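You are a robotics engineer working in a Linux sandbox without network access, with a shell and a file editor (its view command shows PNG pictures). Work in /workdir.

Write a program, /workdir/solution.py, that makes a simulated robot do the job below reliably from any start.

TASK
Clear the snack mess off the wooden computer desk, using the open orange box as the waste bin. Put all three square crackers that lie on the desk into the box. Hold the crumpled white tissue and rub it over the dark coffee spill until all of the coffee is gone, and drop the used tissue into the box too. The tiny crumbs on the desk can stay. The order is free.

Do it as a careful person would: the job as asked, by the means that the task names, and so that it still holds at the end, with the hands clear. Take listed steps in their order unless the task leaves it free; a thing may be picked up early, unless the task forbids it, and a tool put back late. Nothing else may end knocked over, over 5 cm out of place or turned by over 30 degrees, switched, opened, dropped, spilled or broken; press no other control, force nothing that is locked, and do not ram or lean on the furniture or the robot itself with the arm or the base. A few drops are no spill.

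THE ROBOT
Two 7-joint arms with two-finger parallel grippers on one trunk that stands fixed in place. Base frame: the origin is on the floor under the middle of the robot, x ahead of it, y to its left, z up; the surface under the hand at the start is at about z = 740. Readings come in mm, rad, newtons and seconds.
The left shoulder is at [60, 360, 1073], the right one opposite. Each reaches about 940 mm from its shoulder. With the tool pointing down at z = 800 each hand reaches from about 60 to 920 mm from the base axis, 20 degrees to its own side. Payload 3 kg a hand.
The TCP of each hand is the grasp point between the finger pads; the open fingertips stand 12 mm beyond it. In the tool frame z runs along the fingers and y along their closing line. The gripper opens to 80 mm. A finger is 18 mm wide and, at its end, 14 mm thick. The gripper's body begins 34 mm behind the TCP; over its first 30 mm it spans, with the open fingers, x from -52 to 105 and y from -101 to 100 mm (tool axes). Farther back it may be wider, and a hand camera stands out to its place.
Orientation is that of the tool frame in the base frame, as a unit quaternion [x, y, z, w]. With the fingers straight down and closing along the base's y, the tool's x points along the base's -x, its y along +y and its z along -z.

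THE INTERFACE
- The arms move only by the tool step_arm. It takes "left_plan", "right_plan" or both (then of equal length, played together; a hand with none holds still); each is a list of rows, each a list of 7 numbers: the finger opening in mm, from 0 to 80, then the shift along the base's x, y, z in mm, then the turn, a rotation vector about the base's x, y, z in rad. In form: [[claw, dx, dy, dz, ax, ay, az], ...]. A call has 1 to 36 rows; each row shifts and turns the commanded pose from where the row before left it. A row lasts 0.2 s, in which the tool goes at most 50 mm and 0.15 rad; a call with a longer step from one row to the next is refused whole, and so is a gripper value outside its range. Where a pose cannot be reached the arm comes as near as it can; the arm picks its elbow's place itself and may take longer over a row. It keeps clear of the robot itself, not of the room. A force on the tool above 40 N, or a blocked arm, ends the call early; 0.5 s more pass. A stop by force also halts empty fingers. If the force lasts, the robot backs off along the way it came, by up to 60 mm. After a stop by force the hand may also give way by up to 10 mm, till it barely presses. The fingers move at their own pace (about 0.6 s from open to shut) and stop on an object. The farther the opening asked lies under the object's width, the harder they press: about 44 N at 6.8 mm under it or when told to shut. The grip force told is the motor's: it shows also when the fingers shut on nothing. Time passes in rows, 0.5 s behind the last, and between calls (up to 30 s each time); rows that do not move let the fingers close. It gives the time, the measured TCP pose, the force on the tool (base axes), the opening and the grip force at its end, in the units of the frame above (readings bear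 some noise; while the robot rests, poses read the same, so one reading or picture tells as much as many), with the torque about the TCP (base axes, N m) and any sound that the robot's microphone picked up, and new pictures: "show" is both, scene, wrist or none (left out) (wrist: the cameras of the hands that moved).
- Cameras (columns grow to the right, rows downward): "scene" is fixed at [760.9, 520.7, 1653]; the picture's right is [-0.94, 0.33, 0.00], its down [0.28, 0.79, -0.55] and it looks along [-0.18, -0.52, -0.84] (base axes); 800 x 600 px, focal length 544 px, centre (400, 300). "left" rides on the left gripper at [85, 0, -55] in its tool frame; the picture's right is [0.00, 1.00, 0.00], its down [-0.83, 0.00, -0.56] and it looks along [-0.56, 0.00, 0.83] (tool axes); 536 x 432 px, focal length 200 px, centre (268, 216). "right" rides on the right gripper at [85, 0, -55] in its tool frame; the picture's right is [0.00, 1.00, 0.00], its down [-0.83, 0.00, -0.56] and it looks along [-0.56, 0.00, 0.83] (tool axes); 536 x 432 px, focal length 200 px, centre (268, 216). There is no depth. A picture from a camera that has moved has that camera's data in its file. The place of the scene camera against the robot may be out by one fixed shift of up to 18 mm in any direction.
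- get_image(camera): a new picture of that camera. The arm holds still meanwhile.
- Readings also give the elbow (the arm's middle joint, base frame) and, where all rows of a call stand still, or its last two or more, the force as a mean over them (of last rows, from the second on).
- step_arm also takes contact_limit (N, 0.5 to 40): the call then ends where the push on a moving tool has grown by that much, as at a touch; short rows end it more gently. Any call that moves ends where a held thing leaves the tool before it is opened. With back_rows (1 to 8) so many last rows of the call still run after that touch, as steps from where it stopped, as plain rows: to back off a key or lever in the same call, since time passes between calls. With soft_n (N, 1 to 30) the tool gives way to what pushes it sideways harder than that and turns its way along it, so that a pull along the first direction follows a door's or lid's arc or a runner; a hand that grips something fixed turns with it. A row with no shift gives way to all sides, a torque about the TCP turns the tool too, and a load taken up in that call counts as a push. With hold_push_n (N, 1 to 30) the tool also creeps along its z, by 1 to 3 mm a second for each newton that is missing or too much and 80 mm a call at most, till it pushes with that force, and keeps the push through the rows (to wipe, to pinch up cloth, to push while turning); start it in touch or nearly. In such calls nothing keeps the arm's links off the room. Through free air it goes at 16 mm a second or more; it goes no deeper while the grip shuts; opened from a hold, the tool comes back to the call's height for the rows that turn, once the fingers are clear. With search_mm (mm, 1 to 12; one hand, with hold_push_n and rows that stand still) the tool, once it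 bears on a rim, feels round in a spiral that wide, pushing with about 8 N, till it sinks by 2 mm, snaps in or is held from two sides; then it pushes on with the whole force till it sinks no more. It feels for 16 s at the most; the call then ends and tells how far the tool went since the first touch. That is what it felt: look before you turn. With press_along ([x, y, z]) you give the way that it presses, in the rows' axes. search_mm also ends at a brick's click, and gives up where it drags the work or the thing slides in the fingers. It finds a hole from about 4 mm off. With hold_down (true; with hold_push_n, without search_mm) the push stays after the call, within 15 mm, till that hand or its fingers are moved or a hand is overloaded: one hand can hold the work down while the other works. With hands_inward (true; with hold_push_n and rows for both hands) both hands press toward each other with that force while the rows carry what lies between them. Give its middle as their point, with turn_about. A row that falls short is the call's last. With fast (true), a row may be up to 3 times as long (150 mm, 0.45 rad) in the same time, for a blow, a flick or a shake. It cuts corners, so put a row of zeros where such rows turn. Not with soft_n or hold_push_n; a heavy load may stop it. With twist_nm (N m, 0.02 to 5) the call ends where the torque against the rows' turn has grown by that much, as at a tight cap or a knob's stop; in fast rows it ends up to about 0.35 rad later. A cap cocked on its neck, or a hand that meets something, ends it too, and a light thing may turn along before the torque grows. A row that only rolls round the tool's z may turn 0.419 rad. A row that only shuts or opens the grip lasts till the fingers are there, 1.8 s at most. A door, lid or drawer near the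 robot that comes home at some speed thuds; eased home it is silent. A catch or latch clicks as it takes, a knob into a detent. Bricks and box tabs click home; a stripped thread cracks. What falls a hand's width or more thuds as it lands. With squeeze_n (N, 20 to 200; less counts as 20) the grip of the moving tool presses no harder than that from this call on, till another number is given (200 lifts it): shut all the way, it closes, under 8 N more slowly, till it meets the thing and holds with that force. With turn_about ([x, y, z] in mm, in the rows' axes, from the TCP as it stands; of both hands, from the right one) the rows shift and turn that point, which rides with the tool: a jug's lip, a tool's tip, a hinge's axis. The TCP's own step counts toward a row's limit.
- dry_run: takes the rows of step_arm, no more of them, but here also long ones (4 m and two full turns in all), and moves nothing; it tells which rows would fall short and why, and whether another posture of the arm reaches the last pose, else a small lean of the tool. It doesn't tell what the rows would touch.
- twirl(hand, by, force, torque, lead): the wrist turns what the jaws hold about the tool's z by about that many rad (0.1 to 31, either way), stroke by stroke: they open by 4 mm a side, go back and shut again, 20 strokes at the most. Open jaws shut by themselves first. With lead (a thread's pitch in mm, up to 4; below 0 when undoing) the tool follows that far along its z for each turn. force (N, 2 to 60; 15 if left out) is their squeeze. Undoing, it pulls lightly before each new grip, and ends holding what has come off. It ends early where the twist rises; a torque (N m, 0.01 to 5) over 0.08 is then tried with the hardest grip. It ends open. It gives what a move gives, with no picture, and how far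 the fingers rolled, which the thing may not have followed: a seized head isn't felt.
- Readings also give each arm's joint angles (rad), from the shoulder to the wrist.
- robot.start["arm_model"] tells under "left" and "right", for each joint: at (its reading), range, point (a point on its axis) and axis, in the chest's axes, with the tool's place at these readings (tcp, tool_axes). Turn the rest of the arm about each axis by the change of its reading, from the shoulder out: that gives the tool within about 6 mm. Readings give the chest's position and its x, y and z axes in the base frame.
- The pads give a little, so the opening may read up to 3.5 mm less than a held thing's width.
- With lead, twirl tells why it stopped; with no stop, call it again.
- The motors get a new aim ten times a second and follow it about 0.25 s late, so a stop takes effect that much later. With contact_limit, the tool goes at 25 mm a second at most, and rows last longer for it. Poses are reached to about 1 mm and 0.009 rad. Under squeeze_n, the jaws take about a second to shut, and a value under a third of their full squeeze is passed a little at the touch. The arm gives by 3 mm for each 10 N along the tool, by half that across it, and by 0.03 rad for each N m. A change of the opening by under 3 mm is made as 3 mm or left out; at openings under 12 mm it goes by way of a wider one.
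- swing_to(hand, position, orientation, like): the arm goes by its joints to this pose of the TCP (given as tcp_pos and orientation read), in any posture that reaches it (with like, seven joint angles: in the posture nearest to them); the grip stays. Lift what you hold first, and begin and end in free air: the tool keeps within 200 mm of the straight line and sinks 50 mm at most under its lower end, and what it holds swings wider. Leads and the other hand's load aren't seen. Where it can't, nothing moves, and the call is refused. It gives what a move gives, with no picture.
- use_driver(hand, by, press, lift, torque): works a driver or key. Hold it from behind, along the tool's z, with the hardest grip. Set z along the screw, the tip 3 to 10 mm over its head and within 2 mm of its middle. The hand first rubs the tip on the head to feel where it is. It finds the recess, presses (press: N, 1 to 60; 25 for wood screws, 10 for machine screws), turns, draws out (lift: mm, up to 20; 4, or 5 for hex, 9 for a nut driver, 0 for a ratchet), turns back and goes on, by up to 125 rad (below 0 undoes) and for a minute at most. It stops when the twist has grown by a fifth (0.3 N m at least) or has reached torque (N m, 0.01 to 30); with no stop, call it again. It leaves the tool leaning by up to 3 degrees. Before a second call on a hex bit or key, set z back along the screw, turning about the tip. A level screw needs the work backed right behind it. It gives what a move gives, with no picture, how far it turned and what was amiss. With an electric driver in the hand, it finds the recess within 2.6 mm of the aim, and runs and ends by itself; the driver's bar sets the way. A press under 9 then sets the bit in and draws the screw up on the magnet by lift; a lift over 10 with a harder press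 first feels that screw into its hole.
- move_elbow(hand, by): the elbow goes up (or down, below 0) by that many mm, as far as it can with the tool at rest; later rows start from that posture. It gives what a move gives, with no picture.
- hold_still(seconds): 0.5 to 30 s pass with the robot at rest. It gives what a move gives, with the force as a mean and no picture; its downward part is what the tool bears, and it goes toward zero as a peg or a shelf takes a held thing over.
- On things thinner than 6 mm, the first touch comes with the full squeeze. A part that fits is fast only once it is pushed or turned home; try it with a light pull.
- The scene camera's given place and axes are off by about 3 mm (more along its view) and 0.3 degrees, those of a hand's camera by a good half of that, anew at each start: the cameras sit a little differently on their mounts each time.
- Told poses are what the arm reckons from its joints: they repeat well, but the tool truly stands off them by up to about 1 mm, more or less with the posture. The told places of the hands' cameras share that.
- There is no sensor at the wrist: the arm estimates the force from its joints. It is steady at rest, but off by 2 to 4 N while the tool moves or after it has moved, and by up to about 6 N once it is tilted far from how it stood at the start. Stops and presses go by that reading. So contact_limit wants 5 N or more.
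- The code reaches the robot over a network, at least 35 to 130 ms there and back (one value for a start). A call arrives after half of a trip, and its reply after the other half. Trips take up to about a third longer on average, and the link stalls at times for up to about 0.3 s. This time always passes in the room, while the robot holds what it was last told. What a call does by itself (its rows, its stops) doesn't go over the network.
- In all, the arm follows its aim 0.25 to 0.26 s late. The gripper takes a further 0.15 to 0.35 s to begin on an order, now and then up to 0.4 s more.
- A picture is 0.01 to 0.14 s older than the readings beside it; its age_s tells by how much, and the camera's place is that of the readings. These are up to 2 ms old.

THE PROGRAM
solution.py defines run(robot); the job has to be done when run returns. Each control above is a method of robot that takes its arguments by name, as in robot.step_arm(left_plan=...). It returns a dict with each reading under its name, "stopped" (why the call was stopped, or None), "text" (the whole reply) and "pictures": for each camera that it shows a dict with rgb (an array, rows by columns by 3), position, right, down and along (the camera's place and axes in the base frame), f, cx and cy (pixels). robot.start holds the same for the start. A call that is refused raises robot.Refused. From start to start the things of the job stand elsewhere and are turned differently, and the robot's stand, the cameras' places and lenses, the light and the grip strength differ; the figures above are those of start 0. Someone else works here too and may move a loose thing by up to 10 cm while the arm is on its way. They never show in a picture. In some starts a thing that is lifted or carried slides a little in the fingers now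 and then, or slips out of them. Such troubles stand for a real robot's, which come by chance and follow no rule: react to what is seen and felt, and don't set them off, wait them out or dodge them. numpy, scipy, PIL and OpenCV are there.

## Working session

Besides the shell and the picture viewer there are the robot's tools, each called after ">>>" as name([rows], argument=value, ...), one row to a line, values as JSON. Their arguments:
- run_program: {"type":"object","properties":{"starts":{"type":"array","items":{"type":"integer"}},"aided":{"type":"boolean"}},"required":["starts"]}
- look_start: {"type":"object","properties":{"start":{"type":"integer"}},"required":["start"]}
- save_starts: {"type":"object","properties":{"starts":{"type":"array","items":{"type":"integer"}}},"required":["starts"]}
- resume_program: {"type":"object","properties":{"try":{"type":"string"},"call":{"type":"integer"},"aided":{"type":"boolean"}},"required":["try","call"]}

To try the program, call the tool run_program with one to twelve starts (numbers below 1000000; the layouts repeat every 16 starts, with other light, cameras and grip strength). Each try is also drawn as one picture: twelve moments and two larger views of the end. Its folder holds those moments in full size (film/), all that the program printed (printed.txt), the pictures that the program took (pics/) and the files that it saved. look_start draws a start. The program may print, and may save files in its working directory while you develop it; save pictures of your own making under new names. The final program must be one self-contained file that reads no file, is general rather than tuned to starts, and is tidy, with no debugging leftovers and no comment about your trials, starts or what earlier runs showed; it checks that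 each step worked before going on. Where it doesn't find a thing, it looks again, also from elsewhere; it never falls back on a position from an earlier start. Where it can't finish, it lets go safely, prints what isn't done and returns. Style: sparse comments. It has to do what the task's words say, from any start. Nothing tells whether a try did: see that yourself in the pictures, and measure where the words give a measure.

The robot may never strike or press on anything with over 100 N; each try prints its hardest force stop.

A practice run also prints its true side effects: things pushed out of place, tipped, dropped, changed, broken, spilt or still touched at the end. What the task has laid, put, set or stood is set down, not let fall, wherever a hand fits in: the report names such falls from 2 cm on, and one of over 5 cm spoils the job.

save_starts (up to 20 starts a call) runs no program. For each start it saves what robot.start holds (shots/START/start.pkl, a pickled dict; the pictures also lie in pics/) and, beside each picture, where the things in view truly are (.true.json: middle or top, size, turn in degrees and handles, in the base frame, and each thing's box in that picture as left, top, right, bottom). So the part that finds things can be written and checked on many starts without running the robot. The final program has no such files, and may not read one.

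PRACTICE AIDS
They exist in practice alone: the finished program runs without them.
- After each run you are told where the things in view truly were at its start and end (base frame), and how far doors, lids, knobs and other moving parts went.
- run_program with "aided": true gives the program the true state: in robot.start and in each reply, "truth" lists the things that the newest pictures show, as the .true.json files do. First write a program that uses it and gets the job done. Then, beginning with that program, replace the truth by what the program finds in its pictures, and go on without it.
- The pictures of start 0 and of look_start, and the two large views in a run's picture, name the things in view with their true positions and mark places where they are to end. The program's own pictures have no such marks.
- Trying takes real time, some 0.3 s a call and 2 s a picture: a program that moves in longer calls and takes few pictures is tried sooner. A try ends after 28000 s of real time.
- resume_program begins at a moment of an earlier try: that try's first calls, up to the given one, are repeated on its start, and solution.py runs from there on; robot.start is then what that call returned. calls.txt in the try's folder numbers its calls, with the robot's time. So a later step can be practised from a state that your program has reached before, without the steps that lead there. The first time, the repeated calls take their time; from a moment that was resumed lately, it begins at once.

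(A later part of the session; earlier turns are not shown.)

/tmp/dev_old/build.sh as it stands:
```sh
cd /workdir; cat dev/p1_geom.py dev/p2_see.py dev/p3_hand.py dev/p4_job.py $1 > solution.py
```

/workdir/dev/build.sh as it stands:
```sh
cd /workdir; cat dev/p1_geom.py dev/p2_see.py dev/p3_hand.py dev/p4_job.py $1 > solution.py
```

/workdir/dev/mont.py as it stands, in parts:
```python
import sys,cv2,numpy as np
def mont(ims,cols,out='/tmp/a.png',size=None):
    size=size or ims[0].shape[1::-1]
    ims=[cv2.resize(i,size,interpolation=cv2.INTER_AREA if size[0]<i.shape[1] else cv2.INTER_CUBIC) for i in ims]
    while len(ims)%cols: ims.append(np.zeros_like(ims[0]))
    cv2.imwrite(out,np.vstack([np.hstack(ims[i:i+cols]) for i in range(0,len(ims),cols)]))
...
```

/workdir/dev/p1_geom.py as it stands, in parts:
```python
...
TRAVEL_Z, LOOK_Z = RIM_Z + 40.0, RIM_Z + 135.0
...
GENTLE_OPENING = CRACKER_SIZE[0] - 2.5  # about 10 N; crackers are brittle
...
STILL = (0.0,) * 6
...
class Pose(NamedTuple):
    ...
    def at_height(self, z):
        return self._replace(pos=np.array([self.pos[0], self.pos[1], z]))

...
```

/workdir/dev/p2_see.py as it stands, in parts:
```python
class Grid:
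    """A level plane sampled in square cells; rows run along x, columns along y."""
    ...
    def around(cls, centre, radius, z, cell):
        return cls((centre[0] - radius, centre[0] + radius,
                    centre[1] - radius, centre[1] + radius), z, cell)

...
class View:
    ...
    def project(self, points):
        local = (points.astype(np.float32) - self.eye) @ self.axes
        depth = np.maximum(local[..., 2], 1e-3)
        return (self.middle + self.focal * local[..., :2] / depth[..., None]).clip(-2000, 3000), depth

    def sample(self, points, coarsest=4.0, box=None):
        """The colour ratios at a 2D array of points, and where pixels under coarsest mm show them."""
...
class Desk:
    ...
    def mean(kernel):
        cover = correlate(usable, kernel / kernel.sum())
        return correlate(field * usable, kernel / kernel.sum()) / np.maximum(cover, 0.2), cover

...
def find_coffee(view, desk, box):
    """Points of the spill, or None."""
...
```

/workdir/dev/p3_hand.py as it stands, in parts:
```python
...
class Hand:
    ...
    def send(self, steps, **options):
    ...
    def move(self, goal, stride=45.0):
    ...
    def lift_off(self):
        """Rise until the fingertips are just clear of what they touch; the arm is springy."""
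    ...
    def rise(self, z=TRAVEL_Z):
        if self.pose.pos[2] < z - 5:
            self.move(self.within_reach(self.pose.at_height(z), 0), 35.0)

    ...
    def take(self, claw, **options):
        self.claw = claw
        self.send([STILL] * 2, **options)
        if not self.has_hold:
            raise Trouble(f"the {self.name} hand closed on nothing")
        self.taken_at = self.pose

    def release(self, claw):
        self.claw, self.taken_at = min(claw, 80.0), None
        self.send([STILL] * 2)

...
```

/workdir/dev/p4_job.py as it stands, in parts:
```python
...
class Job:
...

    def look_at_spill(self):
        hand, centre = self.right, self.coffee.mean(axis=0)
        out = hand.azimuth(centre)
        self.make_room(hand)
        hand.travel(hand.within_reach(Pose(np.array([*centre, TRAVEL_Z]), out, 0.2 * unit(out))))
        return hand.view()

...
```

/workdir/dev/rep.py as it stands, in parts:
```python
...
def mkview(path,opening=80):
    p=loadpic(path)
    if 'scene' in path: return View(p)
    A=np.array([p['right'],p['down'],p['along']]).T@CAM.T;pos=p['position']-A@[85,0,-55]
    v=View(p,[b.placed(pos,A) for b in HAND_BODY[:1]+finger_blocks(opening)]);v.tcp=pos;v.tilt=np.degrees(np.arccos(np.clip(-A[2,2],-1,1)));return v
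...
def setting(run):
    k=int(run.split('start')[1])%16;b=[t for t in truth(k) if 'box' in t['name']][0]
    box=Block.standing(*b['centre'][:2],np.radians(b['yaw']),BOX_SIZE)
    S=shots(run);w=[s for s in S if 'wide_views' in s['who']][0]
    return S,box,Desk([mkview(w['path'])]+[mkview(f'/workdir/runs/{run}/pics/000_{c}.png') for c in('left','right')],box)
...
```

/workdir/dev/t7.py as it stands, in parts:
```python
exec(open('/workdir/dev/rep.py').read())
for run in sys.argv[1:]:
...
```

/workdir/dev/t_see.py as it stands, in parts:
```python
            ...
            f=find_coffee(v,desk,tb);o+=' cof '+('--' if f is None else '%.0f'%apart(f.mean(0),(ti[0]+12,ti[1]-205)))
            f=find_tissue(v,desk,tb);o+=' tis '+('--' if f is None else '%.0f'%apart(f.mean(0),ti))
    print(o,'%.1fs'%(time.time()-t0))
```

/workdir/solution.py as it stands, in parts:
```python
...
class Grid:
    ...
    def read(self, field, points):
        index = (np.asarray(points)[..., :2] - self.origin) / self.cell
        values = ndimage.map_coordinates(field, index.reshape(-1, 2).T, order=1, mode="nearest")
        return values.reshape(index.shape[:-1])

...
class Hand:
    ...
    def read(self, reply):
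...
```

```bash
cd /workdir; sed -i 's/find_tissue/find_clean_tissue/g' dev/t_see.py; (timeout 550 python3 dev/t_see.py 0 48 2>&1 | tail -50 | cut -c1-170) ; cat > dev/e5.py <<'E'


def run(robot):
    h = Hand(robot, "right"); h.claw = 66.0
    class P:
        Refused = robot.Refused
        def step_arm(s, **k):
            o = robot.step_arm(show="wrist", **k)
            print(o['clock'], o['right_tcp_pos'], o['right_opening'], o['right_grip_force'], o['right_contact_force'], (o['stopped'] or '')[:60], [l for l in o['text'].split('\n') if 'heard' in l], [(c['centre'], c['yaw']) for c in o['truth'] if 'crack' in c['name'] and (abs(c['centre'][1]-36) < 60 and c['centre'][0] < 800 or c['centre'][0] > 3000)])
            return o
    h.robot = P()
    h.lift_off()
    h.take(GENTLE_OPENING, squeeze_n=20)
    h.rise(LOOK_Z)
    h.send([STILL] * 10)
    h.release(66)
    h.send([STILL] * 5)
    h.move(h.pose.at_height(850))
E
cat dev/p1_geom.py dev/p2_see.py dev/p3_hand.py dev/e5.py > solution.py
```

```text
0 front -140 | l box -- cr 2/0 3/-1 4/-0 cof 19 tis 1 | r box 2/0.1 cr 4/0 3/-2 3/-3 | s box 13/0.9 cr 13/0 13/0 15/-0 cof 12 tis 15 2.5s
1 front -138 | l box 3/-0.2 cr 3/3 3/-3 2/-1 cof 17 tis 1 | r box 1/-0.3 cr 5/-1 3/10 3/-0 | s box 10/-0.0 cr 10/-0 11/1 6/3 cof 10 tis 9 2.5s
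2 front -136 | l box 7/-0.1 cr 4/0 4/2 7/5 cof 20 tis 2 | r box 4/-0.2 cr 1/1 3/-0 0/-0 | s box 8/0.4 cr 9/0 9/1 12/1 cof 6 tis 10 2.2s
3 front -136 | l box 4/1.0 cr 4/1 3/0 1/-0 cof 19 tis 3 | r box 3/0.2 cr 1/1 2/-0 2/-3 | s box 11/0.9 cr 10/1 10/-1 10/0 cof 22 tis 11 2.4s
4 front -132 | l box -- cr 3/-1 4/4 3/0 cof 20 tis 1 | r box 3/-0.0 cr 2/-1 2/-0 3/1 | s box 6/0.2 cr 8/-0 7/-0 6/0 cof 11 tis 15 2.4s
5 front -136 | l box 9/0.0 cr 2/-0 3/-1 4/-2 cof 15 tis 4 | r box 2/-0.1 cr 1/0 1/-0 3/-1 | s box 10/0.2 cr 12/-0 11/1 15/1 cof 21 tis 13 2.4s
6 front -144 | l box 14/0.3 cr 7/1 9/-0 8/-0 cof 14 tis 8 | r box 3/-0.1 cr 0/-1 1/0 1/-3 | s box 5/0.5 cr 5/0 4/-1 4/0 cof 19 tis 3 2.4s
7 front -136 | l box 4/-1.1 cr 4/-1 4/-1 2/0 cof 20 tis 1 | r box 3/-0.3 cr 1/-1 3/0 2/2 | s box 11/-0.3 cr 16/1 7/-1 6/1 cof 26 tis 2 2.4s
8 front -132 | l box -- cr 1/0 1/2 1/-0 cof 18 tis 2 | r box 3/0.2 cr 5/-0 4/0 7/2 | s box 7/0.6 cr 5/0 6/0 7/-0 cof 13 tis 7 2.5s
9 front -140 | l box 4/-0.0 cr 4/-0 2/-1 3/3 cof 21 tis 3 | r box 2/-0.1 cr 12/-2 2/-3 5/1 | s box 14/-0.1 cr 8/-1 11/0 10/-0 cof 27 tis 10 2.5s
10 front -132 | l box -- cr 2/-0 2/1 1/-1 cof 16 tis 2 | r box 3/0.0 cr 1/-0 2/0 1/-1 | s box 4/0.2 cr 7/0 8/-1 7/1 cof 12 tis 10 2.5s
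11 front -148 | l box -- cr 3/2 4/-1 cof 16 tis 4 | r box 4/-0.3 cr 2/0 2/1 5/-1 | s box 18/0.0 cr 6/-1 20/-2 17/0 cof 15 tis 16 2.5s
12 front -136 | l box -- cr 0/-0 1/-1 1/-0 cof 16 tis 2 | r box 4/-0.4 cr 2/2 3/-1 2/-1 | s box 7/0.1 cr 10/1 11/-3 10/0 cof 9 tis 11 2.3s
13 front -132 | l box 1/-0.3 cr 5/-2 3/-0 5/1 cof 20 tis 4 | r box 6/-0.0 cr 4/-1 4/1 3/1 | s box 12/-0.0 cr 14/-1 14/-0 16/-1 cof 32 tis 17 2.4s
14 front -152 | l box -- cr 1/-0 1/0 2/-2 cof 15 tis 3 | r box 3/-0.1 cr 1/-0 2/-0 1/1 | s box 8/0.2 cr 16/1 6/0 7/-1 cof 16 tis 8 2.4s
15 front -140 | l box -- cr 3/1 3/1 2/-0 cof 17 tis 4 | r box 3/0.2 cr 2/0 2/-0 | s box 8/-0.0 cr 10/-0 10/0 10/0 cof 22 tis 9 2.5s
16 front -132 | l box -- cr 4/1 3/-1 3/0 cof 15 tis 3 | r box 6/-0.1 cr 2/-0 1/0 3/1 | s box 14/-0.2 cr 14/-1 14/-1 14/-1 cof 16 tis 13 2.5s
17 front -154 | l box -- cr 3/1 2/2 5/0 cof 13 tis 5 | r box 7/0.1 cr 5/-1 7/-3 5/2 | s box 12/-0.4 cr 18/-1 13/-2 cof 20 tis 13 2.5s
18 front -140 | l box -- cr 4/-0 2/-0 4/2 cof 18 tis 1 | r box 1/0.2 cr 5/1 4/-0 3/0 | s box 19/0.0 cr 17/1 19/1 20/1 cof 14 tis 17 2.5s
19 front -140 | l box 5/0.4 cr 2/3 3/0 4/-1 cof 16 tis 4 | r box 4/0.0 cr 8/-1 7/0 9/0 | s box 4/0.7 cr 7/0 7/0 8/-0 cof 11 tis 13 2.5s
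20 front -140 | l box -- cr 2/-1 2/1 2/0 cof 15 tis 2 | r box 6/0.0 cr 2/-1 4/-0 3/1 | s box 5/0.0 cr 7/-1 6/0 7/0 cof 14 tis 10 2.5s
21 front -140 | l box 4/0.0 cr 1/-2 1/-1 1/-2 cof 16 tis 2 | r box 2/0.3 cr 0/-0 1/0 1/-1 | s box 10/0.1 cr 11/0 13/1 13/1 cof 17 tis 20 2.4s
22 front -136 | l box -- cr 2/0 2/1 1/0 cof 17 tis 2 | r box 1/0.1 cr 3/-0 2/0 2/-0 | s box 16/0.3 cr 16/1 14/0 16/-2 cof 14 tis 14 2.3s
23 front -140 | l box 5/-0.3 cr 1/-1 1/0 2/0 cof 16 tis 2 | r box 3/-0.3 cr 4/1 7/-2 7/-0 | s box 6/-0.9 cr 1/-0 4/-1 3/-1 cof 21 tis 6 2.4s
24 front -132 | l box 4/-0.2 cr 1/-0 2/-1 1/1 cof 19 tis 0 | r box 6/0.2 cr 2/-0 3/2 3/-0 | s box 10/-0.1 cr 9/-1 10/-0 12/-0 cof 3 tis 11 2.5s
25 front -140 | l box 2/0.0 cr 3/1 2/1 2/-3 cof 17 tis 1 | r box 5/0.2 cr 3/1 2/-0 5/-4 | s box 5/0.1 cr 6/0 7/-1 6/0 cof 11 tis 9 2.5s
26 front -136 | l box -- cr 3/-0 2/1 2/-2 cof 17 tis 3 | r box 2/0.1 cr 3/1 3/-1 | s box 9/-0.0 cr 8/1 8/-1 9/-0 cof 8 tis 6 2.6s
27 front -132 | l box -- cr 0/-0 1/1 1/1 cof 17 tis 2 | r box 2/-0.2 cr 2/1 3/-0 4/1 | s box 13/-0.5 cr 12/-0 12/-0 12/-0 cof 16 tis 8 2.5s
28 front -128 | l box -- cr 4/0 3/-1 4/-1 cof 21 tis 2 | r box 2/-0.3 cr 1/-1 2/0 2/-1 | s box 12/0.2 cr 9/-0 10/0 11/-0 cof 9 tis 11 2.4s
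29 front -136 | l box 7/0.1 cr 3/-2 2/-0 cof 17 tis 3 | r box 5/0.1 cr 2/-2 2/-0 2/3 | s box 16/0.3 cr 18/-1 14/0 15/1 cof 8 tis 15 2.6s
30 front -136 | l box -- cr 3/-0 5/0 4/-3 cof 19 tis 3 | r box 7/-0.0 cr 5/-0 4/2 5/1 | s box 7/0.1 cr 7/-1 10/-0 7/-2 cof 25 tis 10 2.5s
31 front -144 | l box -- cr 3/1 3/1 3/1 cof 15 tis 3 | r box 2/-0.4 cr 4/1 6/1 20/11 | s box 8/0.0 cr 4/0 3/-0 4/1 cof 11 tis 8 2.4s
32 front -148 | l box -- cr 4/0 4/1 5/-1 cof 14 tis 5 | r box 2/0.3 cr 4/-0 1/1 1/1 | s box 10/0.0 cr 11/-1 11/1 11/-0 cof 26 tis 11 2.4s
33 front -138 | l box -- cr 3/2 2/-2 4/-0 cof 18 tis 2 | r box 3/-0.1 cr 3/0 2/-0 3/1 | s box 13/-0.0 cr 10/-0 11/1 9/-1 cof 16 tis 11 2.3s
34 front -140 | l box -- cr 2/0 2/-1 2/2 cof 14 tis 3 | r box 6/-0.6 cr 2/2 1/-0 1/0 | s box 9/0.2 cr 10/-0 9/2 9/0 cof 25 tis 11 2.4s
35 front -132 | l box -- cr 3/1 3/0 5/1 cof 17 tis 1 | r box 4/0.0 cr 2/-3 2/1 1/-0 | s box 12/0.4 cr 14/-2 16/0 13/-1 cof 25 tis 19 2.4s
36 front -144 | l box -- cr 3/-0 4/1 2/-1 cof 14 tis 5 | r box 6/0.1 cr 3/-0 2/-0 3/-0 | s box 11/-0.3 cr 23/-0 12/-1 11/-0 cof 27 tis 15 2.5s
37 front -144 | l box -- cr 1/-1 2/1 2/-0 cof 18 tis 0 | r box 3/-0.4 cr 5/0 7/0 7/-1 | s box 12/-0.9 cr 7/0 6/-1 5/-2 cof 24 tis 9 2.4s
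38 front -140 | l box 3/0.1 cr 1/-1 1/0 cof 18 tis 3 | r box 3/0.1 cr 1/0 0/1 2/-0 | s box 20/0.3 cr 17/-0 16/0 18/-1 cof 8 tis 13 2.3s
39 front -136 | l box -- cr 3/-0 2/-2 3/-1 cof 15 tis 2 | r box 3/-0.5 cr 5/-0 6/-0 9/-4 | s box 6/-0.3 cr 9/-0 9/-1 8/-1 cof 20 tis 11 2.4s
40 front -144 | l box 4/0.1 cr 2/0 2/1 0/2 cof 16 tis 3 | r box 3/-0.2 cr 3/-1 2/1 4/2 | s box 10/-0.0 cr 7/-1 7/1 8/1 cof 17 tis 8 2.5s
41 front -140 | l box 6/0.3 cr 2/-2 3/1 3/1 cof 17 tis 5 | r box 3/0.1 cr 3/-1 2/1 0/0 | s box 3/0.6 cr 3/-0 1/-1 2/-0 cof 18 tis 4 2.4s
42 front -144 | l box -- cr 3/-1 cof 16 tis 3 | r box 2/-0.2 cr 4/-1 4/0 5/-1 | s box 14/0.1 cr 9/-0 6/-2 8/0 cof 24 tis 9 2.3s
43 front -136 | l box 8/0.1 cr 3/0 3/-1 3/0 cof 18 tis 4 | r box 2/-0.3 cr 3/0 5/0 5/0 | s box 5/-0.0 cr 5/1 16/-0 3/-1 cof 18 tis 6 2.4s
44 front -132 | l box -- cr 3/0 2/1 4/2 cof 16 tis 3 | r box 6/-0.3 cr 3/-0 4/1 2/-2 | s box 4/-0.2 cr 7/-0 6/-0 6/-1 cof 13 tis 8 2.3s
45 front -132 | l box -- cr 7/3 7/1 6/1 cof 19 tis 4 | r box 3/0.0 cr 2/-1 1/1 1/1 | s box 3/-0.0 cr 18/-1 6/-1 6/0 cof 24 tis 10 2.4s
46 front -136 | l box 4/0.2 cr 3/0 5/-5 2/-1 cof 19 tis 1 | r box 4/-0.1 cr 1/-1 2/-0 2/-0 | s box 12/0.5 cr 9/-0 15/-0 15/-0 cof 6 tis 12 2.4s
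47 front -136 | l box -- cr 5/1 5/-1 cof 18 tis 2 | r box 2/-0.1 cr 1/-6 6/-2 | s box 21/-0.3 cr 17/0 19/-1 19/-0 cof 17 tis 15 2.5s
```

>>> resume_program(try="013_start15", call=68, aided=true)

```text
start 15: the program ran to its end; ended at 137 s after 11 calls; force stops 0; side effects: none; picture: runs/015_start15/film.png
truly, at the start (base frame, mm): cracker middle [865.0, 20.0, 744.0], turned 41.0 degrees; shoe box middle [801.0, -223.0, 798.0], turned 92.0 degrees; cracker middle [778.0, -21.0, 744.0], turned 179.0 degrees; cracker middle [880.0, 134.0, 744.0], turned 63.0 degrees; crumpled tissue middle [716.0, 282.0, 745.0], its own corners [[599.0, 251.0, 742.0], [775.0, 178.0, 741.0], [835.0, 314.0, 740.0], [656.0, 386.0, 747.0]], 98% lying open
truly, at the end (base frame, mm): cracker middle [667.0, 37.0, 744.0], turned 48.0 degrees; shoe box middle [801.0, -223.0, 798.0], turned 92.0 degrees; cracker middle [829.0, -258.0, 748.0], turned -178.0 degrees; cracker middle [951.0, 82.0, 744.0], turned 69.0 degrees; crumpled tissue middle [716.0, 282.0, 745.0], its own corners [[599.0, 251.0, 742.0], [775.0, 178.0, 741.0], [835.0, 314.0, 740.0], [656.0, 386.0, 747.0]], 98% lying open; black vape middle [934.0, 322.0, 784.0], turned -10.0 degrees; monitor middle [1059.0, 138.0, 943.0], turned -88.0 degrees
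truly, parts that move: white laptop lid turns from 0 (shut) to 110 (open) degrees: -0 at the start, -0 to -0 on the way, -0 at the end
122.0 [666.9, 36.7, 752.4] 65.6 0.0 [-0.3, 1.0, 3.9]  [] [([666.0, 36.0, 744.0], 48.0)]
122.9 [666.6, 36.3, 752.4] 65.6 0.0 [-0.6, 1.1, 2.6]  [] [([666.0, 36.0, 744.0], 48.0)]
123.8 [666.6, 35.8, 753.1] 65.6 0.0 [-0.1, 0.2, -0.1]  [] [([666.0, 36.0, 744.0], 48.0)]
124.6 [666.8, 36.9, 753.0] 65.6 0.1 [-0.2, -0.6, -0.1]  [] [([666.0, 36.0, 744.0], 48.0)]
125.5 [666.8, 37.1, 754.5] 65.6 0.1 [-0.4, -1.0, -0.4]  [] [([666.0, 36.0, 744.0], 48.0)]
127.6 [666.8, 37.1, 754.4] 43.8 8.0 [-0.4, -0.8, -0.4]  [] [([667.0, 37.0, 744.0], 48.0)]
129.6 [667.2, 36.3, 991.1] 43.8 7.7 [0.2, -0.1, 0.2]  [] [([667.0, 36.0, 981.0], 48.0)]
132.3 [667.1, 36.4, 991.0] 43.8 8.0 [0.2, 0.0, 0.7]  [] [([667.0, 37.0, 981.0], 48.0)]
133.8 [667.1, 36.4, 991.0] 65.8 0.1 [0.3, 0.0, 0.8]  ['heard: thud'] [([667.0, 37.0, 744.0], 48.0)]
135.4 [667.1, 36.4, 991.0] 65.8 0.0 [0.3, -0.1, 0.8]  [] [([667.0, 37.0, 744.0], 48.0)]
136.9 [667.3, 37.2, 850.8] 65.8 0.0 [-1.2, 0.5, 0.8]  [] [([667.0, 37.0, 744.0], 48.0)]
```

```bash
cd /workdir; sh dev/build.sh dev/p9_log.py; python3 -c "import ast;ast.parse(open('solution.py').read())"
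```

```text
(no output)
```

>>> run_program(starts=[100,101,102,103,104,105,107,108,109,110,111,112])

```text
start 100: the program ran to its end; ended at 351 s after 154 calls; force stops 0; side effects: none; picture: runs/016_start100/film.png
truly, at the start (base frame, mm): cracker middle [633.0, -83.0, 744.0], turned 119.0 degrees; shoe box middle [755.0, -250.0, 798.0], turned 0.0 degrees; cracker middle [643.0, 1.0, 744.0], turned 131.0 degrees; cracker middle [733.0, -61.0, 744.0], turned 69.0 degrees; crumpled tissue middle [716.0, 282.0, 745.0], its own corners [[599.0, 251.0, 742.0], [775.0, 178.0, 741.0], [835.0, 314.0, 740.0], [656.0, 386.0, 747.0]], 98% lying open
truly, at the end (base frame, mm): cracker middle [718.0, -271.0, 748.0], turned 90.0 degrees; shoe box middle [755.0, -250.0, 798.0], turned 0.0 degrees; cracker middle [720.0, -225.0, 748.0], turned -180.0 degrees; cracker middle [793.0, -225.0, 748.0], turned 90.0 degrees; crumpled tissue middle [725.0, -280.0, 764.0], its own corners [[667.0, -316.0, 766.0], [711.0, -322.0, 805.0], [779.0, -263.0, 744.0], [748.0, -217.0, 803.0]], 31% lying open; white laptop lid middle [745.0, -540.0, 754.0], turned to -0.0 degrees (shut 0.0, open 110.0); white laptop middle [750.0, -540.0, 745.0], turned 180.0 degrees
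truly, parts that move: white laptop lid turns from 0 (shut) to 110 (open) degrees: -0 at the start, -0 to -0 on the way, -0 at the end; monitor power key slides from 0 (shut) to 2 (open) mm: -0 at the start, -0 to -0 on the way, -0 at the end; black laptop lid turns from 0 (shut) to 110 (open) degrees: 94 at the start, 94 to 94 on the way, 94 at the end; black laptop power key slides from 0 (shut) to 2 (open) mm: -0 at the start, -0 to -0 on the way, -0 at the end
Trying again: the cracker is not where it was.
real 1596

start 101: the program ran to its end; ended at 338 s after 158 calls; force stops 0; side effects: none; picture: runs/016_start101/film.png
truly, at the start (base frame, mm): cracker middle [722.0, 87.0, 744.0], turned -164.0 degrees; shoe box middle [755.0, -150.0, 798.0], turned 0.0 degrees; cracker middle [635.0, 115.0, 744.0], turned -46.0 degrees; cracker middle [783.0, 16.0, 744.0], turned -156.0 degrees; crumpled tissue middle [716.0, 382.0, 745.0], its own corners [[599.0, 351.0, 742.0], [775.0, 278.0, 741.0], [835.0, 414.0, 740.0], [656.0, 486.0, 747.0]], 98% lying open
truly, at the end (base frame, mm): cracker middle [789.0, -129.0, 748.0], turned -91.0 degrees; shoe box middle [755.0, -150.0, 798.0], turned 0.0 degrees; cracker middle [718.0, -127.0, 748.0], turned 0.0 degrees; crumpled tissue middle [723.0, -131.0, 772.0], its own corners [[652.0, -140.0, 768.0], [704.0, -201.0, 790.0], [794.0, -104.0, 772.0], [754.0, -122.0, 806.0]], 36% lying open; white laptop lid middle [745.0, -440.0, 754.0], turned to -0.0 degrees (shut 0.0, open 110.0); white laptop middle [750.0, -440.0, 745.0], turned 180.0 degrees
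truly, parts that move: monitor power key slides from 0 (shut) to 2 (open) mm: -0 at the start, -0 to -0 on the way, -0 at the end; white laptop lid turns from 0 (shut) to 110 (open) degrees: -0 at the start, -0 to -0 on the way, -0 at the end; black laptop lid turns from 0 (shut) to 110 (open) degrees: 94 at the start, 94 to 94 on the way, 94 at the end; black laptop power key slides from 0 (shut) to 2 (open) mm: -0 at the start, -0 to -0 on the way, -0 at the end
real 1472

start 102: the program ran to its end; ended at 343 s after 168 calls; force stops 0; side effects: none; picture: runs/016_start102/film.png
truly, at the start (base frame, mm): cracker middle [870.0, 186.0, 744.0], turned 77.0 degrees; shoe box middle [755.0, -150.0, 798.0], turned 0.0 degrees; cracker middle [765.0, 29.0, 744.0], turned -73.0 degrees; cracker middle [627.0, 138.0, 744.0], turned 128.0 degrees; crumpled tissue middle [716.0, 382.0, 745.0], its own corners [[599.0, 351.0, 742.0], [775.0, 278.0, 741.0], [835.0, 414.0, 740.0], [656.0, 486.0, 747.0]], 98% lying open
truly, at the end (base frame, mm): cracker middle [721.0, -124.0, 757.0], turned 180.0 degrees; shoe box middle [755.0, -150.0, 798.0], turned 0.0 degrees; cracker middle [792.0, -124.0, 748.0], turned -91.0 degrees; cracker middle [721.0, -122.0, 748.0], turned -180.0 degrees; crumpled tissue middle [728.0, -131.0, 773.0], its own corners [[800.0, -194.0, 755.0], [767.0, -71.0, 776.0], [657.0, -107.0, 763.0], [681.0, -158.0, 823.0]], 34% lying open; white laptop lid middle [745.0, -440.0, 754.0], turned to -0.0 degrees (shut 0.0, open 110.0); white laptop middle [750.0, -440.0, 745.0], turned 180.0 degrees
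truly, parts that move: white laptop lid turns from 0 (shut) to 110 (open) degrees: -0 at the start, -0 to -0 on the way, -0 at the end; monitor power key slides from 0 (shut) to 2 (open) mm: -0 at the start, -0 to -0 on the way, -0 at the end; black laptop lid turns from 0 (shut) to 110 (open) degrees: 94 at the start, 94 to 94 on the way, 94 at the end; black laptop power key slides from 0 (shut) to 2 (open) mm: -0 at the start, -0 to -0 on the way, -0 at the end
real 1456

start 103: the program ran to its end; ended at 318 s after 150 calls; force stops 0; side effects: none; picture: runs/016_start103/film.png
truly, at the start (base frame, mm): cracker middle [660.0, 16.0, 744.0], turned 4.0 degrees; shoe box middle [736.0, -196.0, 798.0], turned -4.0 degrees; cracker middle [738.0, 18.0, 744.0], turned 64.0 degrees; cracker middle [837.0, 206.0, 744.0], turned -126.0 degrees; crumpled tissue middle [716.0, 332.0, 745.0], its own corners [[599.0, 301.0, 742.0], [775.0, 228.0, 741.0], [835.0, 364.0, 740.0], [656.0, 436.0, 747.0]], 98% lying open
truly, at the end (base frame, mm): cracker middle [704.0, -164.0, 748.0], turned -4.0 degrees; shoe box middle [736.0, -196.0, 798.0], turned -4.0 degrees; cracker middle [775.0, -178.0, 748.0], turned 176.0 degrees; cracker middle [774.0, -174.0, 757.0], turned -5.0 degrees; crumpled tissue middle [782.0, -173.0, 774.0], its own corners [[858.0, -189.0, 747.0], [804.0, -158.0, 817.0], [734.0, -168.0, 759.0], [743.0, -195.0, 820.0]], 29% lying open; white laptop lid middle [745.0, -490.0, 754.0], turned to -0.0 degrees (shut 0.0, open 110.0); white laptop middle [750.0, -490.0, 745.0], turned 180.0 degrees
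truly, parts that move: white laptop lid turns from 0 (shut) to 110 (open) degrees: -0 at the start, -0 to -0 on the way, -0 at the end; monitor power key slides from 0 (shut) to 2 (open) mm: -0 at the start, -0 to -0 on the way, -0 at the end; black laptop lid turns from 0 (shut) to 110 (open) degrees: 94 at the start, 94 to 94 on the way, 94 at the end; black laptop power key slides from 0 (shut) to 2 (open) mm: -0 at the start, -0 to -0 on the way, -0 at the end
real 1461

start 104: the program ran to its end; ended at 399 s after 200 calls; force stops 0; side effects: none; picture: runs/016_start104/film.png
truly, at the start (base frame, mm): cracker middle [660.0, 131.0, 744.0], turned 93.0 degrees; shoe box middle [755.0, -150.0, 798.0], turned 0.0 degrees; cracker middle [785.0, 49.0, 744.0], turned -104.0 degrees; cracker middle [870.0, 187.0, 744.0], turned 104.0 degrees; crumpled tissue middle [716.0, 382.0, 745.0], its own corners [[599.0, 351.0, 742.0], [775.0, 278.0, 741.0], [835.0, 414.0, 740.0], [656.0, 486.0, 747.0]], 98% lying open
truly, at the end (base frame, mm): cracker middle [721.0, -127.0, 748.0], turned 180.0 degrees; shoe box middle [755.0, -150.0, 798.0], turned 0.0 degrees; cracker middle [792.0, -130.0, 748.0], turned -90.0 degrees; cracker middle [720.0, -124.0, 757.0], turned 180.0 degrees; crumpled tissue middle [721.0, -122.0, 776.0], its own corners [[784.0, -118.0, 765.0], [751.0, -73.0, 807.0], [672.0, -128.0, 744.0], [685.0, -144.0, 812.0]], 32% lying open; white laptop lid middle [745.0, -440.0, 754.0], turned to -0.0 degrees (shut 0.0, open 110.0); white laptop middle [750.0, -440.0, 745.0], turned 180.0 degrees
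truly, parts that move: monitor power key slides from 0 (shut) to 2 (open) mm: -0 at the start, -0 to -0 on the way, -0 at the end; white laptop lid turns from 0 (shut) to 110 (open) degrees: -0 at the start, -0 to -0 on the way, -0 at the end; black laptop power key slides from 0 (shut) to 2 (open) mm: -0 at the start, -0 to -0 on the way, -0 at the end; black laptop lid turns from 0 (shut) to 110 (open) degrees: 94 at the start, 94 to 94 on the way, 94 at the end
Trying again: the right hand closed on nothing.
Trying again: the cracker is not where it was.
real 1639

start 105: the program ran to its end; ended at 351 s after 171 calls; force stops 0; side effects: none; picture: runs/016_start105/film.png
truly, at the start (base frame, mm): cracker middle [648.0, 25.0, 744.0], turned 138.0 degrees; shoe box middle [755.0, -150.0, 798.0], turned 0.0 degrees; cracker middle [731.0, 19.0, 744.0], turned -175.0 degrees; cracker middle [825.0, 252.0, 744.0], turned -22.0 degrees; crumpled tissue middle [716.0, 382.0, 745.0], its own corners [[599.0, 351.0, 742.0], [775.0, 278.0, 741.0], [835.0, 414.0, 740.0], [656.0, 486.0, 747.0]], 98% lying open
truly, at the end (base frame, mm): shoe box middle [755.0, -150.0, 798.0], turned 0.0 degrees; cracker middle [791.0, -126.0, 748.0], turned 90.0 degrees; crumpled tissue middle [719.0, -125.0, 769.0], its own corners [[644.0, -123.0, 763.0], [741.0, -189.0, 796.0], [785.0, -93.0, 767.0], [745.0, -107.0, 790.0]], 30% lying open; white laptop lid middle [745.0, -440.0, 754.0], turned to -0.0 degrees (shut 0.0, open 110.0); white laptop middle [750.0, -440.0, 745.0], turned 180.0 degrees
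truly, parts that move: white laptop lid turns from 0 (shut) to 110 (open) degrees: -0 at the start, -0 to -0 on the way, -0 at the end; monitor power key slides from 0 (shut) to 2 (open) mm: -0 at the start, -0 to -0 on the way, -0 at the end; black laptop power key slides from 0 (shut) to 2 (open) mm: -0 at the start, -0 to -0 on the way, -0 at the end; black laptop lid turns from 0 (shut) to 110 (open) degrees: 94 at the start, 94 to 94 on the way, 94 at the end
real 1512

start 107: the program ran to its end; ended at 344 s after 169 calls; force stops 0; side effects: none; picture: runs/016_start107/film.png
truly, at the start (base frame, mm): cracker middle [616.0, 64.0, 744.0], turned 111.0 degrees; shoe box middle [740.0, -216.0, 798.0], turned 13.0 degrees; cracker middle [851.0, 32.0, 744.0], turned -66.0 degrees; cracker middle [861.0, 308.0, 744.0], turned -19.0 degrees; crumpled tissue middle [716.0, 332.0, 745.0], its own corners [[599.0, 301.0, 742.0], [775.0, 228.0, 741.0], [835.0, 364.0, 740.0], [656.0, 436.0, 747.0]], 98% lying open
truly, at the end (base frame, mm): cracker middle [698.0, -199.0, 748.0], turned -167.0 degrees; shoe box middle [740.0, -216.0, 798.0], turned 13.0 degrees; cracker middle [768.0, -183.0, 748.0], turned 13.0 degrees; cracker middle [712.0, -248.0, 748.0], turned -76.0 degrees; crumpled tissue middle [717.0, -256.0, 766.0], its own corners [[644.0, -309.0, 744.0], [749.0, -308.0, 811.0], [767.0, -201.0, 763.0], [695.0, -206.0, 819.0]], 41% lying open; white laptop lid middle [745.0, -490.0, 754.0], turned to -0.0 degrees (shut 0.0, open 110.0); white laptop middle [750.0, -490.0, 745.0], turned 180.0 degrees
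truly, parts that move: white laptop lid turns from 0 (shut) to 110 (open) degrees: -0 at the start, -0 to -0 on the way, -0 at the end; monitor power key slides from 0 (shut) to 2 (open) mm: -0 at the start, -0 to -0 on the way, -0 at the end; black laptop lid turns from 0 (shut) to 110 (open) degrees: 94 at the start, 94 to 94 on the way, 94 at the end; black laptop power key slides from 0 (shut) to 2 (open) mm: -0 at the start, -0 to -0 on the way, -0 at the end
real 1476

start 108: the program ran to its end; ended at 319 s after 150 calls; force stops 0; side effects: none; picture: runs/016_start108/film.png
truly, at the start (base frame, mm): cracker middle [845.0, 75.0, 744.0], turned 93.0 degrees; shoe box middle [772.0, -297.0, 798.0], turned 7.0 degrees; cracker middle [631.0, -81.0, 744.0], turned -16.0 degrees; cracker middle [624.0, 40.0, 744.0], turned 163.0 degrees; crumpled tissue middle [716.0, 282.0, 745.0], its own corners [[599.0, 251.0, 742.0], [775.0, 178.0, 741.0], [835.0, 314.0, 740.0], [656.0, 386.0, 747.0]], 98% lying open
truly, at the end (base frame, mm): cracker middle [734.0, -276.0, 748.0], turned -173.0 degrees; shoe box middle [772.0, -297.0, 798.0], turned 7.0 degrees; cracker middle [741.0, -327.0, 748.0], turned -83.0 degrees; cracker middle [812.0, -320.0, 748.0], turned 97.0 degrees; crumpled tissue middle [750.0, -334.0, 770.0], its own corners [[685.0, -286.0, 800.0], [754.0, -349.0, 797.0], [768.0, -334.0, 760.0], [769.0, -303.0, 823.0]], 28% lying open; white laptop lid middle [745.0, -540.0, 754.0], turned to -0.0 degrees (shut 0.0, open 110.0); white laptop middle [750.0, -540.0, 745.0], turned 180.0 degrees
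truly, parts that move: white laptop lid turns from 0 (shut) to 110 (open) degrees: -0 at the start, -0 to -0 on the way, -0 at the end; monitor power key slides from 0 (shut) to 2 (open) mm: -0 at the start, -0 to -0 on the way, -0 at the end; black laptop power key slides from 0 (shut) to 2 (open) mm: -0 at the start, -0 to -0 on the way, -0 at the end; black laptop lid turns from 0 (shut) to 110 (open) degrees: 94 at the start, 94 to 94 on the way, 94 at the end
real 1436

start 109: the program ran to its end; ended at 333 s after 156 calls; force stops 0; side effects: none; picture: runs/016_start109/film.png
truly, at the start (base frame, mm): cracker middle [656.0, 13.0, 744.0], turned 15.0 degrees; shoe box middle [755.0, -200.0, 798.0], turned 0.0 degrees; cracker middle [777.0, 39.0, 744.0], turned 41.0 degrees; cracker middle [867.0, 175.0, 744.0], turned -65.0 degrees; crumpled tissue middle [716.0, 332.0, 745.0], its own corners [[599.0, 301.0, 742.0], [775.0, 228.0, 741.0], [835.0, 364.0, 740.0], [656.0, 436.0, 747.0]], 98% lying open
truly, at the end (base frame, mm): shoe box middle [755.0, -201.0, 798.0], turned 0.0 degrees; cracker middle [795.0, -179.0, 748.0], turned 90.0 degrees; cracker middle [722.0, -223.0, 748.0], turned 180.0 degrees; crumpled tissue middle [714.0, -185.0, 763.0], its own corners [[694.0, -285.0, 789.0], [781.0, -190.0, 754.0], [685.0, -108.0, 777.0], [653.0, -160.0, 779.0]], 44% lying open; white laptop lid middle [745.0, -490.0, 754.0], turned to -0.0 degrees (shut 0.0, open 110.0); white laptop middle [750.0, -490.0, 745.0], turned 180.0 degrees
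truly, parts that move: white laptop lid turns from 0 (shut) to 110 (open) degrees: -0 at the start, -0 to -0 on the way, -0 at the end; monitor power key slides from 0 (shut) to 2 (open) mm: -0 at the start, -0 to -0 on the way, -0 at the end; black laptop lid turns from 0 (shut) to 110 (open) degrees: 94 at the start, 94 to 94 on the way, 94 at the end; black laptop power key slides from 0 (shut) to 2 (open) mm: -0 at the start, -0 to -0 on the way, -0 at the end
real 1453

start 110: the program ran to its end; ended at 324 s after 158 calls; force stops 0; side effects: none; picture: runs/016_start110/film.png
truly, at the start (base frame, mm): cracker middle [655.0, 91.0, 744.0], turned 169.0 degrees; shoe box middle [795.0, -207.0, 798.0], turned -83.0 degrees; cracker middle [620.0, -33.0, 744.0], turned -144.0 degrees; cracker middle [854.0, 230.0, 744.0], turned -162.0 degrees; crumpled tissue middle [716.0, 332.0, 745.0], its own corners [[599.0, 301.0, 742.0], [775.0, 228.0, 741.0], [835.0, 364.0, 740.0], [656.0, 436.0, 747.0]], 98% lying open
truly, at the end (base frame, mm): cracker middle [826.0, -239.0, 748.0], turned -173.0 degrees; shoe box middle [795.0, -207.0, 798.0], turned -83.0 degrees; cracker middle [814.0, -168.0, 748.0], turned -84.0 degrees; cracker middle [772.0, -246.0, 748.0], turned 7.0 degrees; crumpled tissue middle [823.0, -242.0, 763.0], its own corners [[772.0, -325.0, 761.0], [869.0, -282.0, 745.0], [877.0, -165.0, 752.0], [803.0, -224.0, 799.0]], 34% lying open; white laptop lid middle [745.0, -490.0, 754.0], turned to -0.0 degrees (shut 0.0, open 110.0); white laptop middle [750.0, -490.0, 745.0], turned 180.0 degrees
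truly, parts that move: monitor power key slides from 0 (shut) to 2 (open) mm: -0 at the start, -0 to -0 on the way, -0 at the end; white laptop lid turns from 0 (shut) to 110 (open) degrees: -0 at the start, -0 to -0 on the way, -0 at the end; black laptop lid turns from 0 (shut) to 110 (open) degrees: 94 at the start, 94 to 94 on the way, 94 at the end; black laptop power key slides from 0 (shut) to 2 (open) mm: -0 at the start, -0 to -0 on the way, -0 at the end
real 1481

start 111: the program ran to its end; ended at 442 s after 225 calls; force stops 0; side effects: none; picture: runs/016_start111/film.png
truly, at the start (base frame, mm): cracker middle [865.0, 20.0, 744.0], turned 41.0 degrees; shoe box middle [801.0, -223.0, 798.0], turned 92.0 degrees; cracker middle [778.0, -21.0, 744.0], turned 179.0 degrees; cracker middle [880.0, 134.0, 744.0], turned 63.0 degrees; crumpled tissue middle [716.0, 282.0, 745.0], its own corners [[599.0, 251.0, 742.0], [775.0, 178.0, 741.0], [835.0, 314.0, 740.0], [656.0, 386.0, 747.0]], 98% lying open
truly, at the end (base frame, mm): cracker middle [773.0, -261.0, 748.0], turned -88.0 degrees; shoe box middle [801.0, -223.0, 798.0], turned 92.0 degrees; cracker middle [798.0, -227.0, 754.0], turned -179.0 degrees; cracker middle [829.0, -259.0, 748.0], turned 92.0 degrees; crumpled tissue middle [813.0, -257.0, 765.0], its own corners [[746.0, -188.0, 782.0], [776.0, -280.0, 753.0], [849.0, -295.0, 748.0], [861.0, -214.0, 759.0]], 33% lying open; white laptop lid middle [745.0, -540.0, 754.0], turned to -0.0 degrees (shut 0.0, open 110.0); white laptop middle [750.0, -540.0, 745.0], turned 180.0 degrees
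truly, parts that move: white laptop lid turns from 0 (shut) to 110 (open) degrees: -0 at the start, -0 to -0 on the way, -0 at the end; monitor power key slides from 0 (shut) to 2 (open) mm: -0 at the start, -0 to -0 on the way, -0 at the end; black laptop power key slides from 0 (shut) to 2 (open) mm: -0 at the start, -0 to -0 on the way, -0 at the end; black laptop lid turns from 0 (shut) to 110 (open) degrees: 94 at the start, 94 to 94 on the way, 94 at the end
Trying again: the right hand lost what it held.
Trying again: the cracker is not where it was.
Trying again: the right hand lost what it held.
real 1670

start 112: the program ran to its end; ended at 337 s after 168 calls; force stops 0; side effects: none; picture: runs/016_start112/film.png
truly, at the start (base frame, mm): cracker middle [724.0, 36.0, 744.0], turned 141.0 degrees; shoe box middle [744.0, -210.0, 798.0], turned 5.0 degrees; cracker middle [810.0, 91.0, 744.0], turned -141.0 degrees; cracker middle [861.0, 253.0, 744.0], turned 98.0 degrees; crumpled tissue middle [716.0, 382.0, 745.0], its own corners [[599.0, 351.0, 742.0], [775.0, 278.0, 741.0], [835.0, 414.0, 740.0], [656.0, 486.0, 747.0]], 98% lying open
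truly, at the end (base frame, mm): shoe box middle [744.0, -210.0, 798.0], turned 5.0 degrees; cracker middle [707.0, -188.0, 748.0], turned -85.0 degrees; cracker middle [778.0, -182.0, 748.0], turned -175.0 degrees; crumpled tissue middle [711.0, -238.0, 764.0], its own corners [[632.0, -256.0, 761.0], [700.0, -285.0, 808.0], [792.0, -240.0, 744.0], [732.0, -182.0, 805.0]], 39% lying open; white laptop lid middle [745.0, -440.0, 754.0], turned to -0.0 degrees (shut 0.0, open 110.0); white laptop middle [750.0, -440.0, 745.0], turned 180.0 degrees
truly, parts that move: white laptop lid turns from 0 (shut) to 110 (open) degrees: -0 at the start, -0 to -0 on the way, -0 at the end; monitor power key slides from 0 (shut) to 2 (open) mm: -0 at the start, -0 to -0 on the way, -0 at the end; black laptop lid turns from 0 (shut) to 110 (open) degrees: 94 at the start, 94 to 94 on the way, 94 at the end; black laptop power key slides from 0 (shut) to 2 (open) mm: -0 at the start, -0 to -0 on the way, -0 at the end
Trying again: the right hand lost what it held.
real 1445
```

```bash
cd /workdir; ls runs | tail -14; cat > dev/ends.py <<'E'
# per run: box before the tissue, box at the end, spill before, spill after, enhanced difference
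exec(open('/workdir/dev/rep.py').read())
rows=[]
for run in sys.argv[1:]:
    S,box,desk=setting(run)
    L=[s for s in S if s['who'].startswith('view<look_at_box<bin_t')]
    row=[]
    for s in (L[0],L[-1]):
        v=mkview(s['path'],s['op'])
        g=Grid.around(box.centre,170,750,340/220);px,_=v.project(g.points)
        row.append(cv2.convertScaleAbs(cv2.remap(cv2.imread(s['path']),px,None,cv2.INTER_LINEAR),alpha=1.6))
    sp=[s for s in S if 'look_at_spill' in s['who']]
    c=find_coffee(mkview(sp[1]['path'],sp[1]['op']),desk,box).mean(0);g=Grid.around(c,110,740,1);Y=[]
    for s in (sp[1],sp[-1]):
        v=mkview(s['path'],s['op']);px,_=v.project(g.points)
        row.append(cv2.convertScaleAbs(cv2.remap(cv2.imread(s['path']),px,None,cv2.INTER_LINEAR),alpha=1.2));Y.append(v.sample(g.points)[1])
    cv2.putText(row[0],run.split('start')[1],(4,20),0,0.7,(0,0,255),2)
    rows.append(np.hstack(row))
    print(run,'passes',len(sp)-2)
while len(rows)%2: rows.append(rows[0]*0)
cv2.imwrite('/tmp/a.png',np.vstack([np.hstack(rows[i:i+2]) for i in range(0,len(rows),2)]))
E
python3 dev/ends.py $(cd runs; ls -d 016_*); for r in runs/016_*; do echo $r $(grep find_binned $r/log.txt | tail -1) $(grep crumpled_area $r/log.txt | tr -d '\n' | sed 's/ *crumpled_area//g') film: $(grep find_film $r/log.txt | sed -e 's/.*find_film (\?//' -e 's/,.*//' | tr '\n' ' '); done
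```

```text
014_start15
015_start15
016_start100
016_start101
016_start102
016_start103
016_start104
016_start105
016_start107
016_start108
016_start109
016_start110
016_start111
016_start112
016_start100 passes 4
016_start101 passes 3
016_start102 passes 3
016_start103 passes 3
016_start104 passes 3
016_start105 passes 3
016_start107 passes 3
016_start108 passes 3
016_start109 passes 3
016_start110 passes 3
016_start111 passes 3
016_start112 passes 3
runs/016_start100 find_binned [[794.0, -224.0], [719.0, -269.0], [721.0, -221.0]] 5726 13322 film: 4741 3141 0 7749 187 0 0 0
runs/016_start101 find_binned [[714.0, -123.0], [786.0, -131.0]] 3175 11162 film: 5512 2720 0 4932 0 0
runs/016_start102 find_binned [[721.0, -123.0], [792.0, -126.0]] 3418 14148 film: 1683 2808 0 4599 0 0
runs/016_start103 find_binned [[705.0, -165.0], [776.0, -173.0]] 3665 7918 film: 3510 2761 0 6318 0 0
runs/016_start104 find_binned [[720.0, -121.0], [792.0, -130.0]] 3276 7870 film: 1620 6118 0 7927 0 0
runs/016_start105 find_binned [[720.0, -122.0], [792.0, -127.0]] 3175 15271 film: 2144 2786 0 3535 0 0
runs/016_start107 find_binned [[697.0, -202.0], [711.0, -250.0], [766.0, -186.0]] 5609 12220 film: 3416 2792 0 4529 0 0
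runs/016_start108 find_binned [[810.0, -317.0], [733.0, -275.0], [739.0, -324.0]] 7974 11660 film: 1460 2786 0 4277 0 0
runs/016_start109 find_binned [[722.0, -173.0], [794.0, -179.0], [720.0, -224.0]] 6568 12040 film: 1269 2804 0 1580 0 0
runs/016_start110 find_binned [[827.0, -239.0], [815.0, -167.0], [773.0, -245.0]] 6919 12364 film: 2630 3150 0 4993 0 0
runs/016_start111 find_binned [[799.0, -227.0], [829.0, -260.0], [772.0, -262.0]] 7299 9457 film: 3672 2788 0 4349 0 0
runs/016_start112 find_binned [[711.0, -240.0], [709.0, -190.0], [778.0, -183.0]] 4813 12033 film: 1681 2740 0 4594 0 0
```

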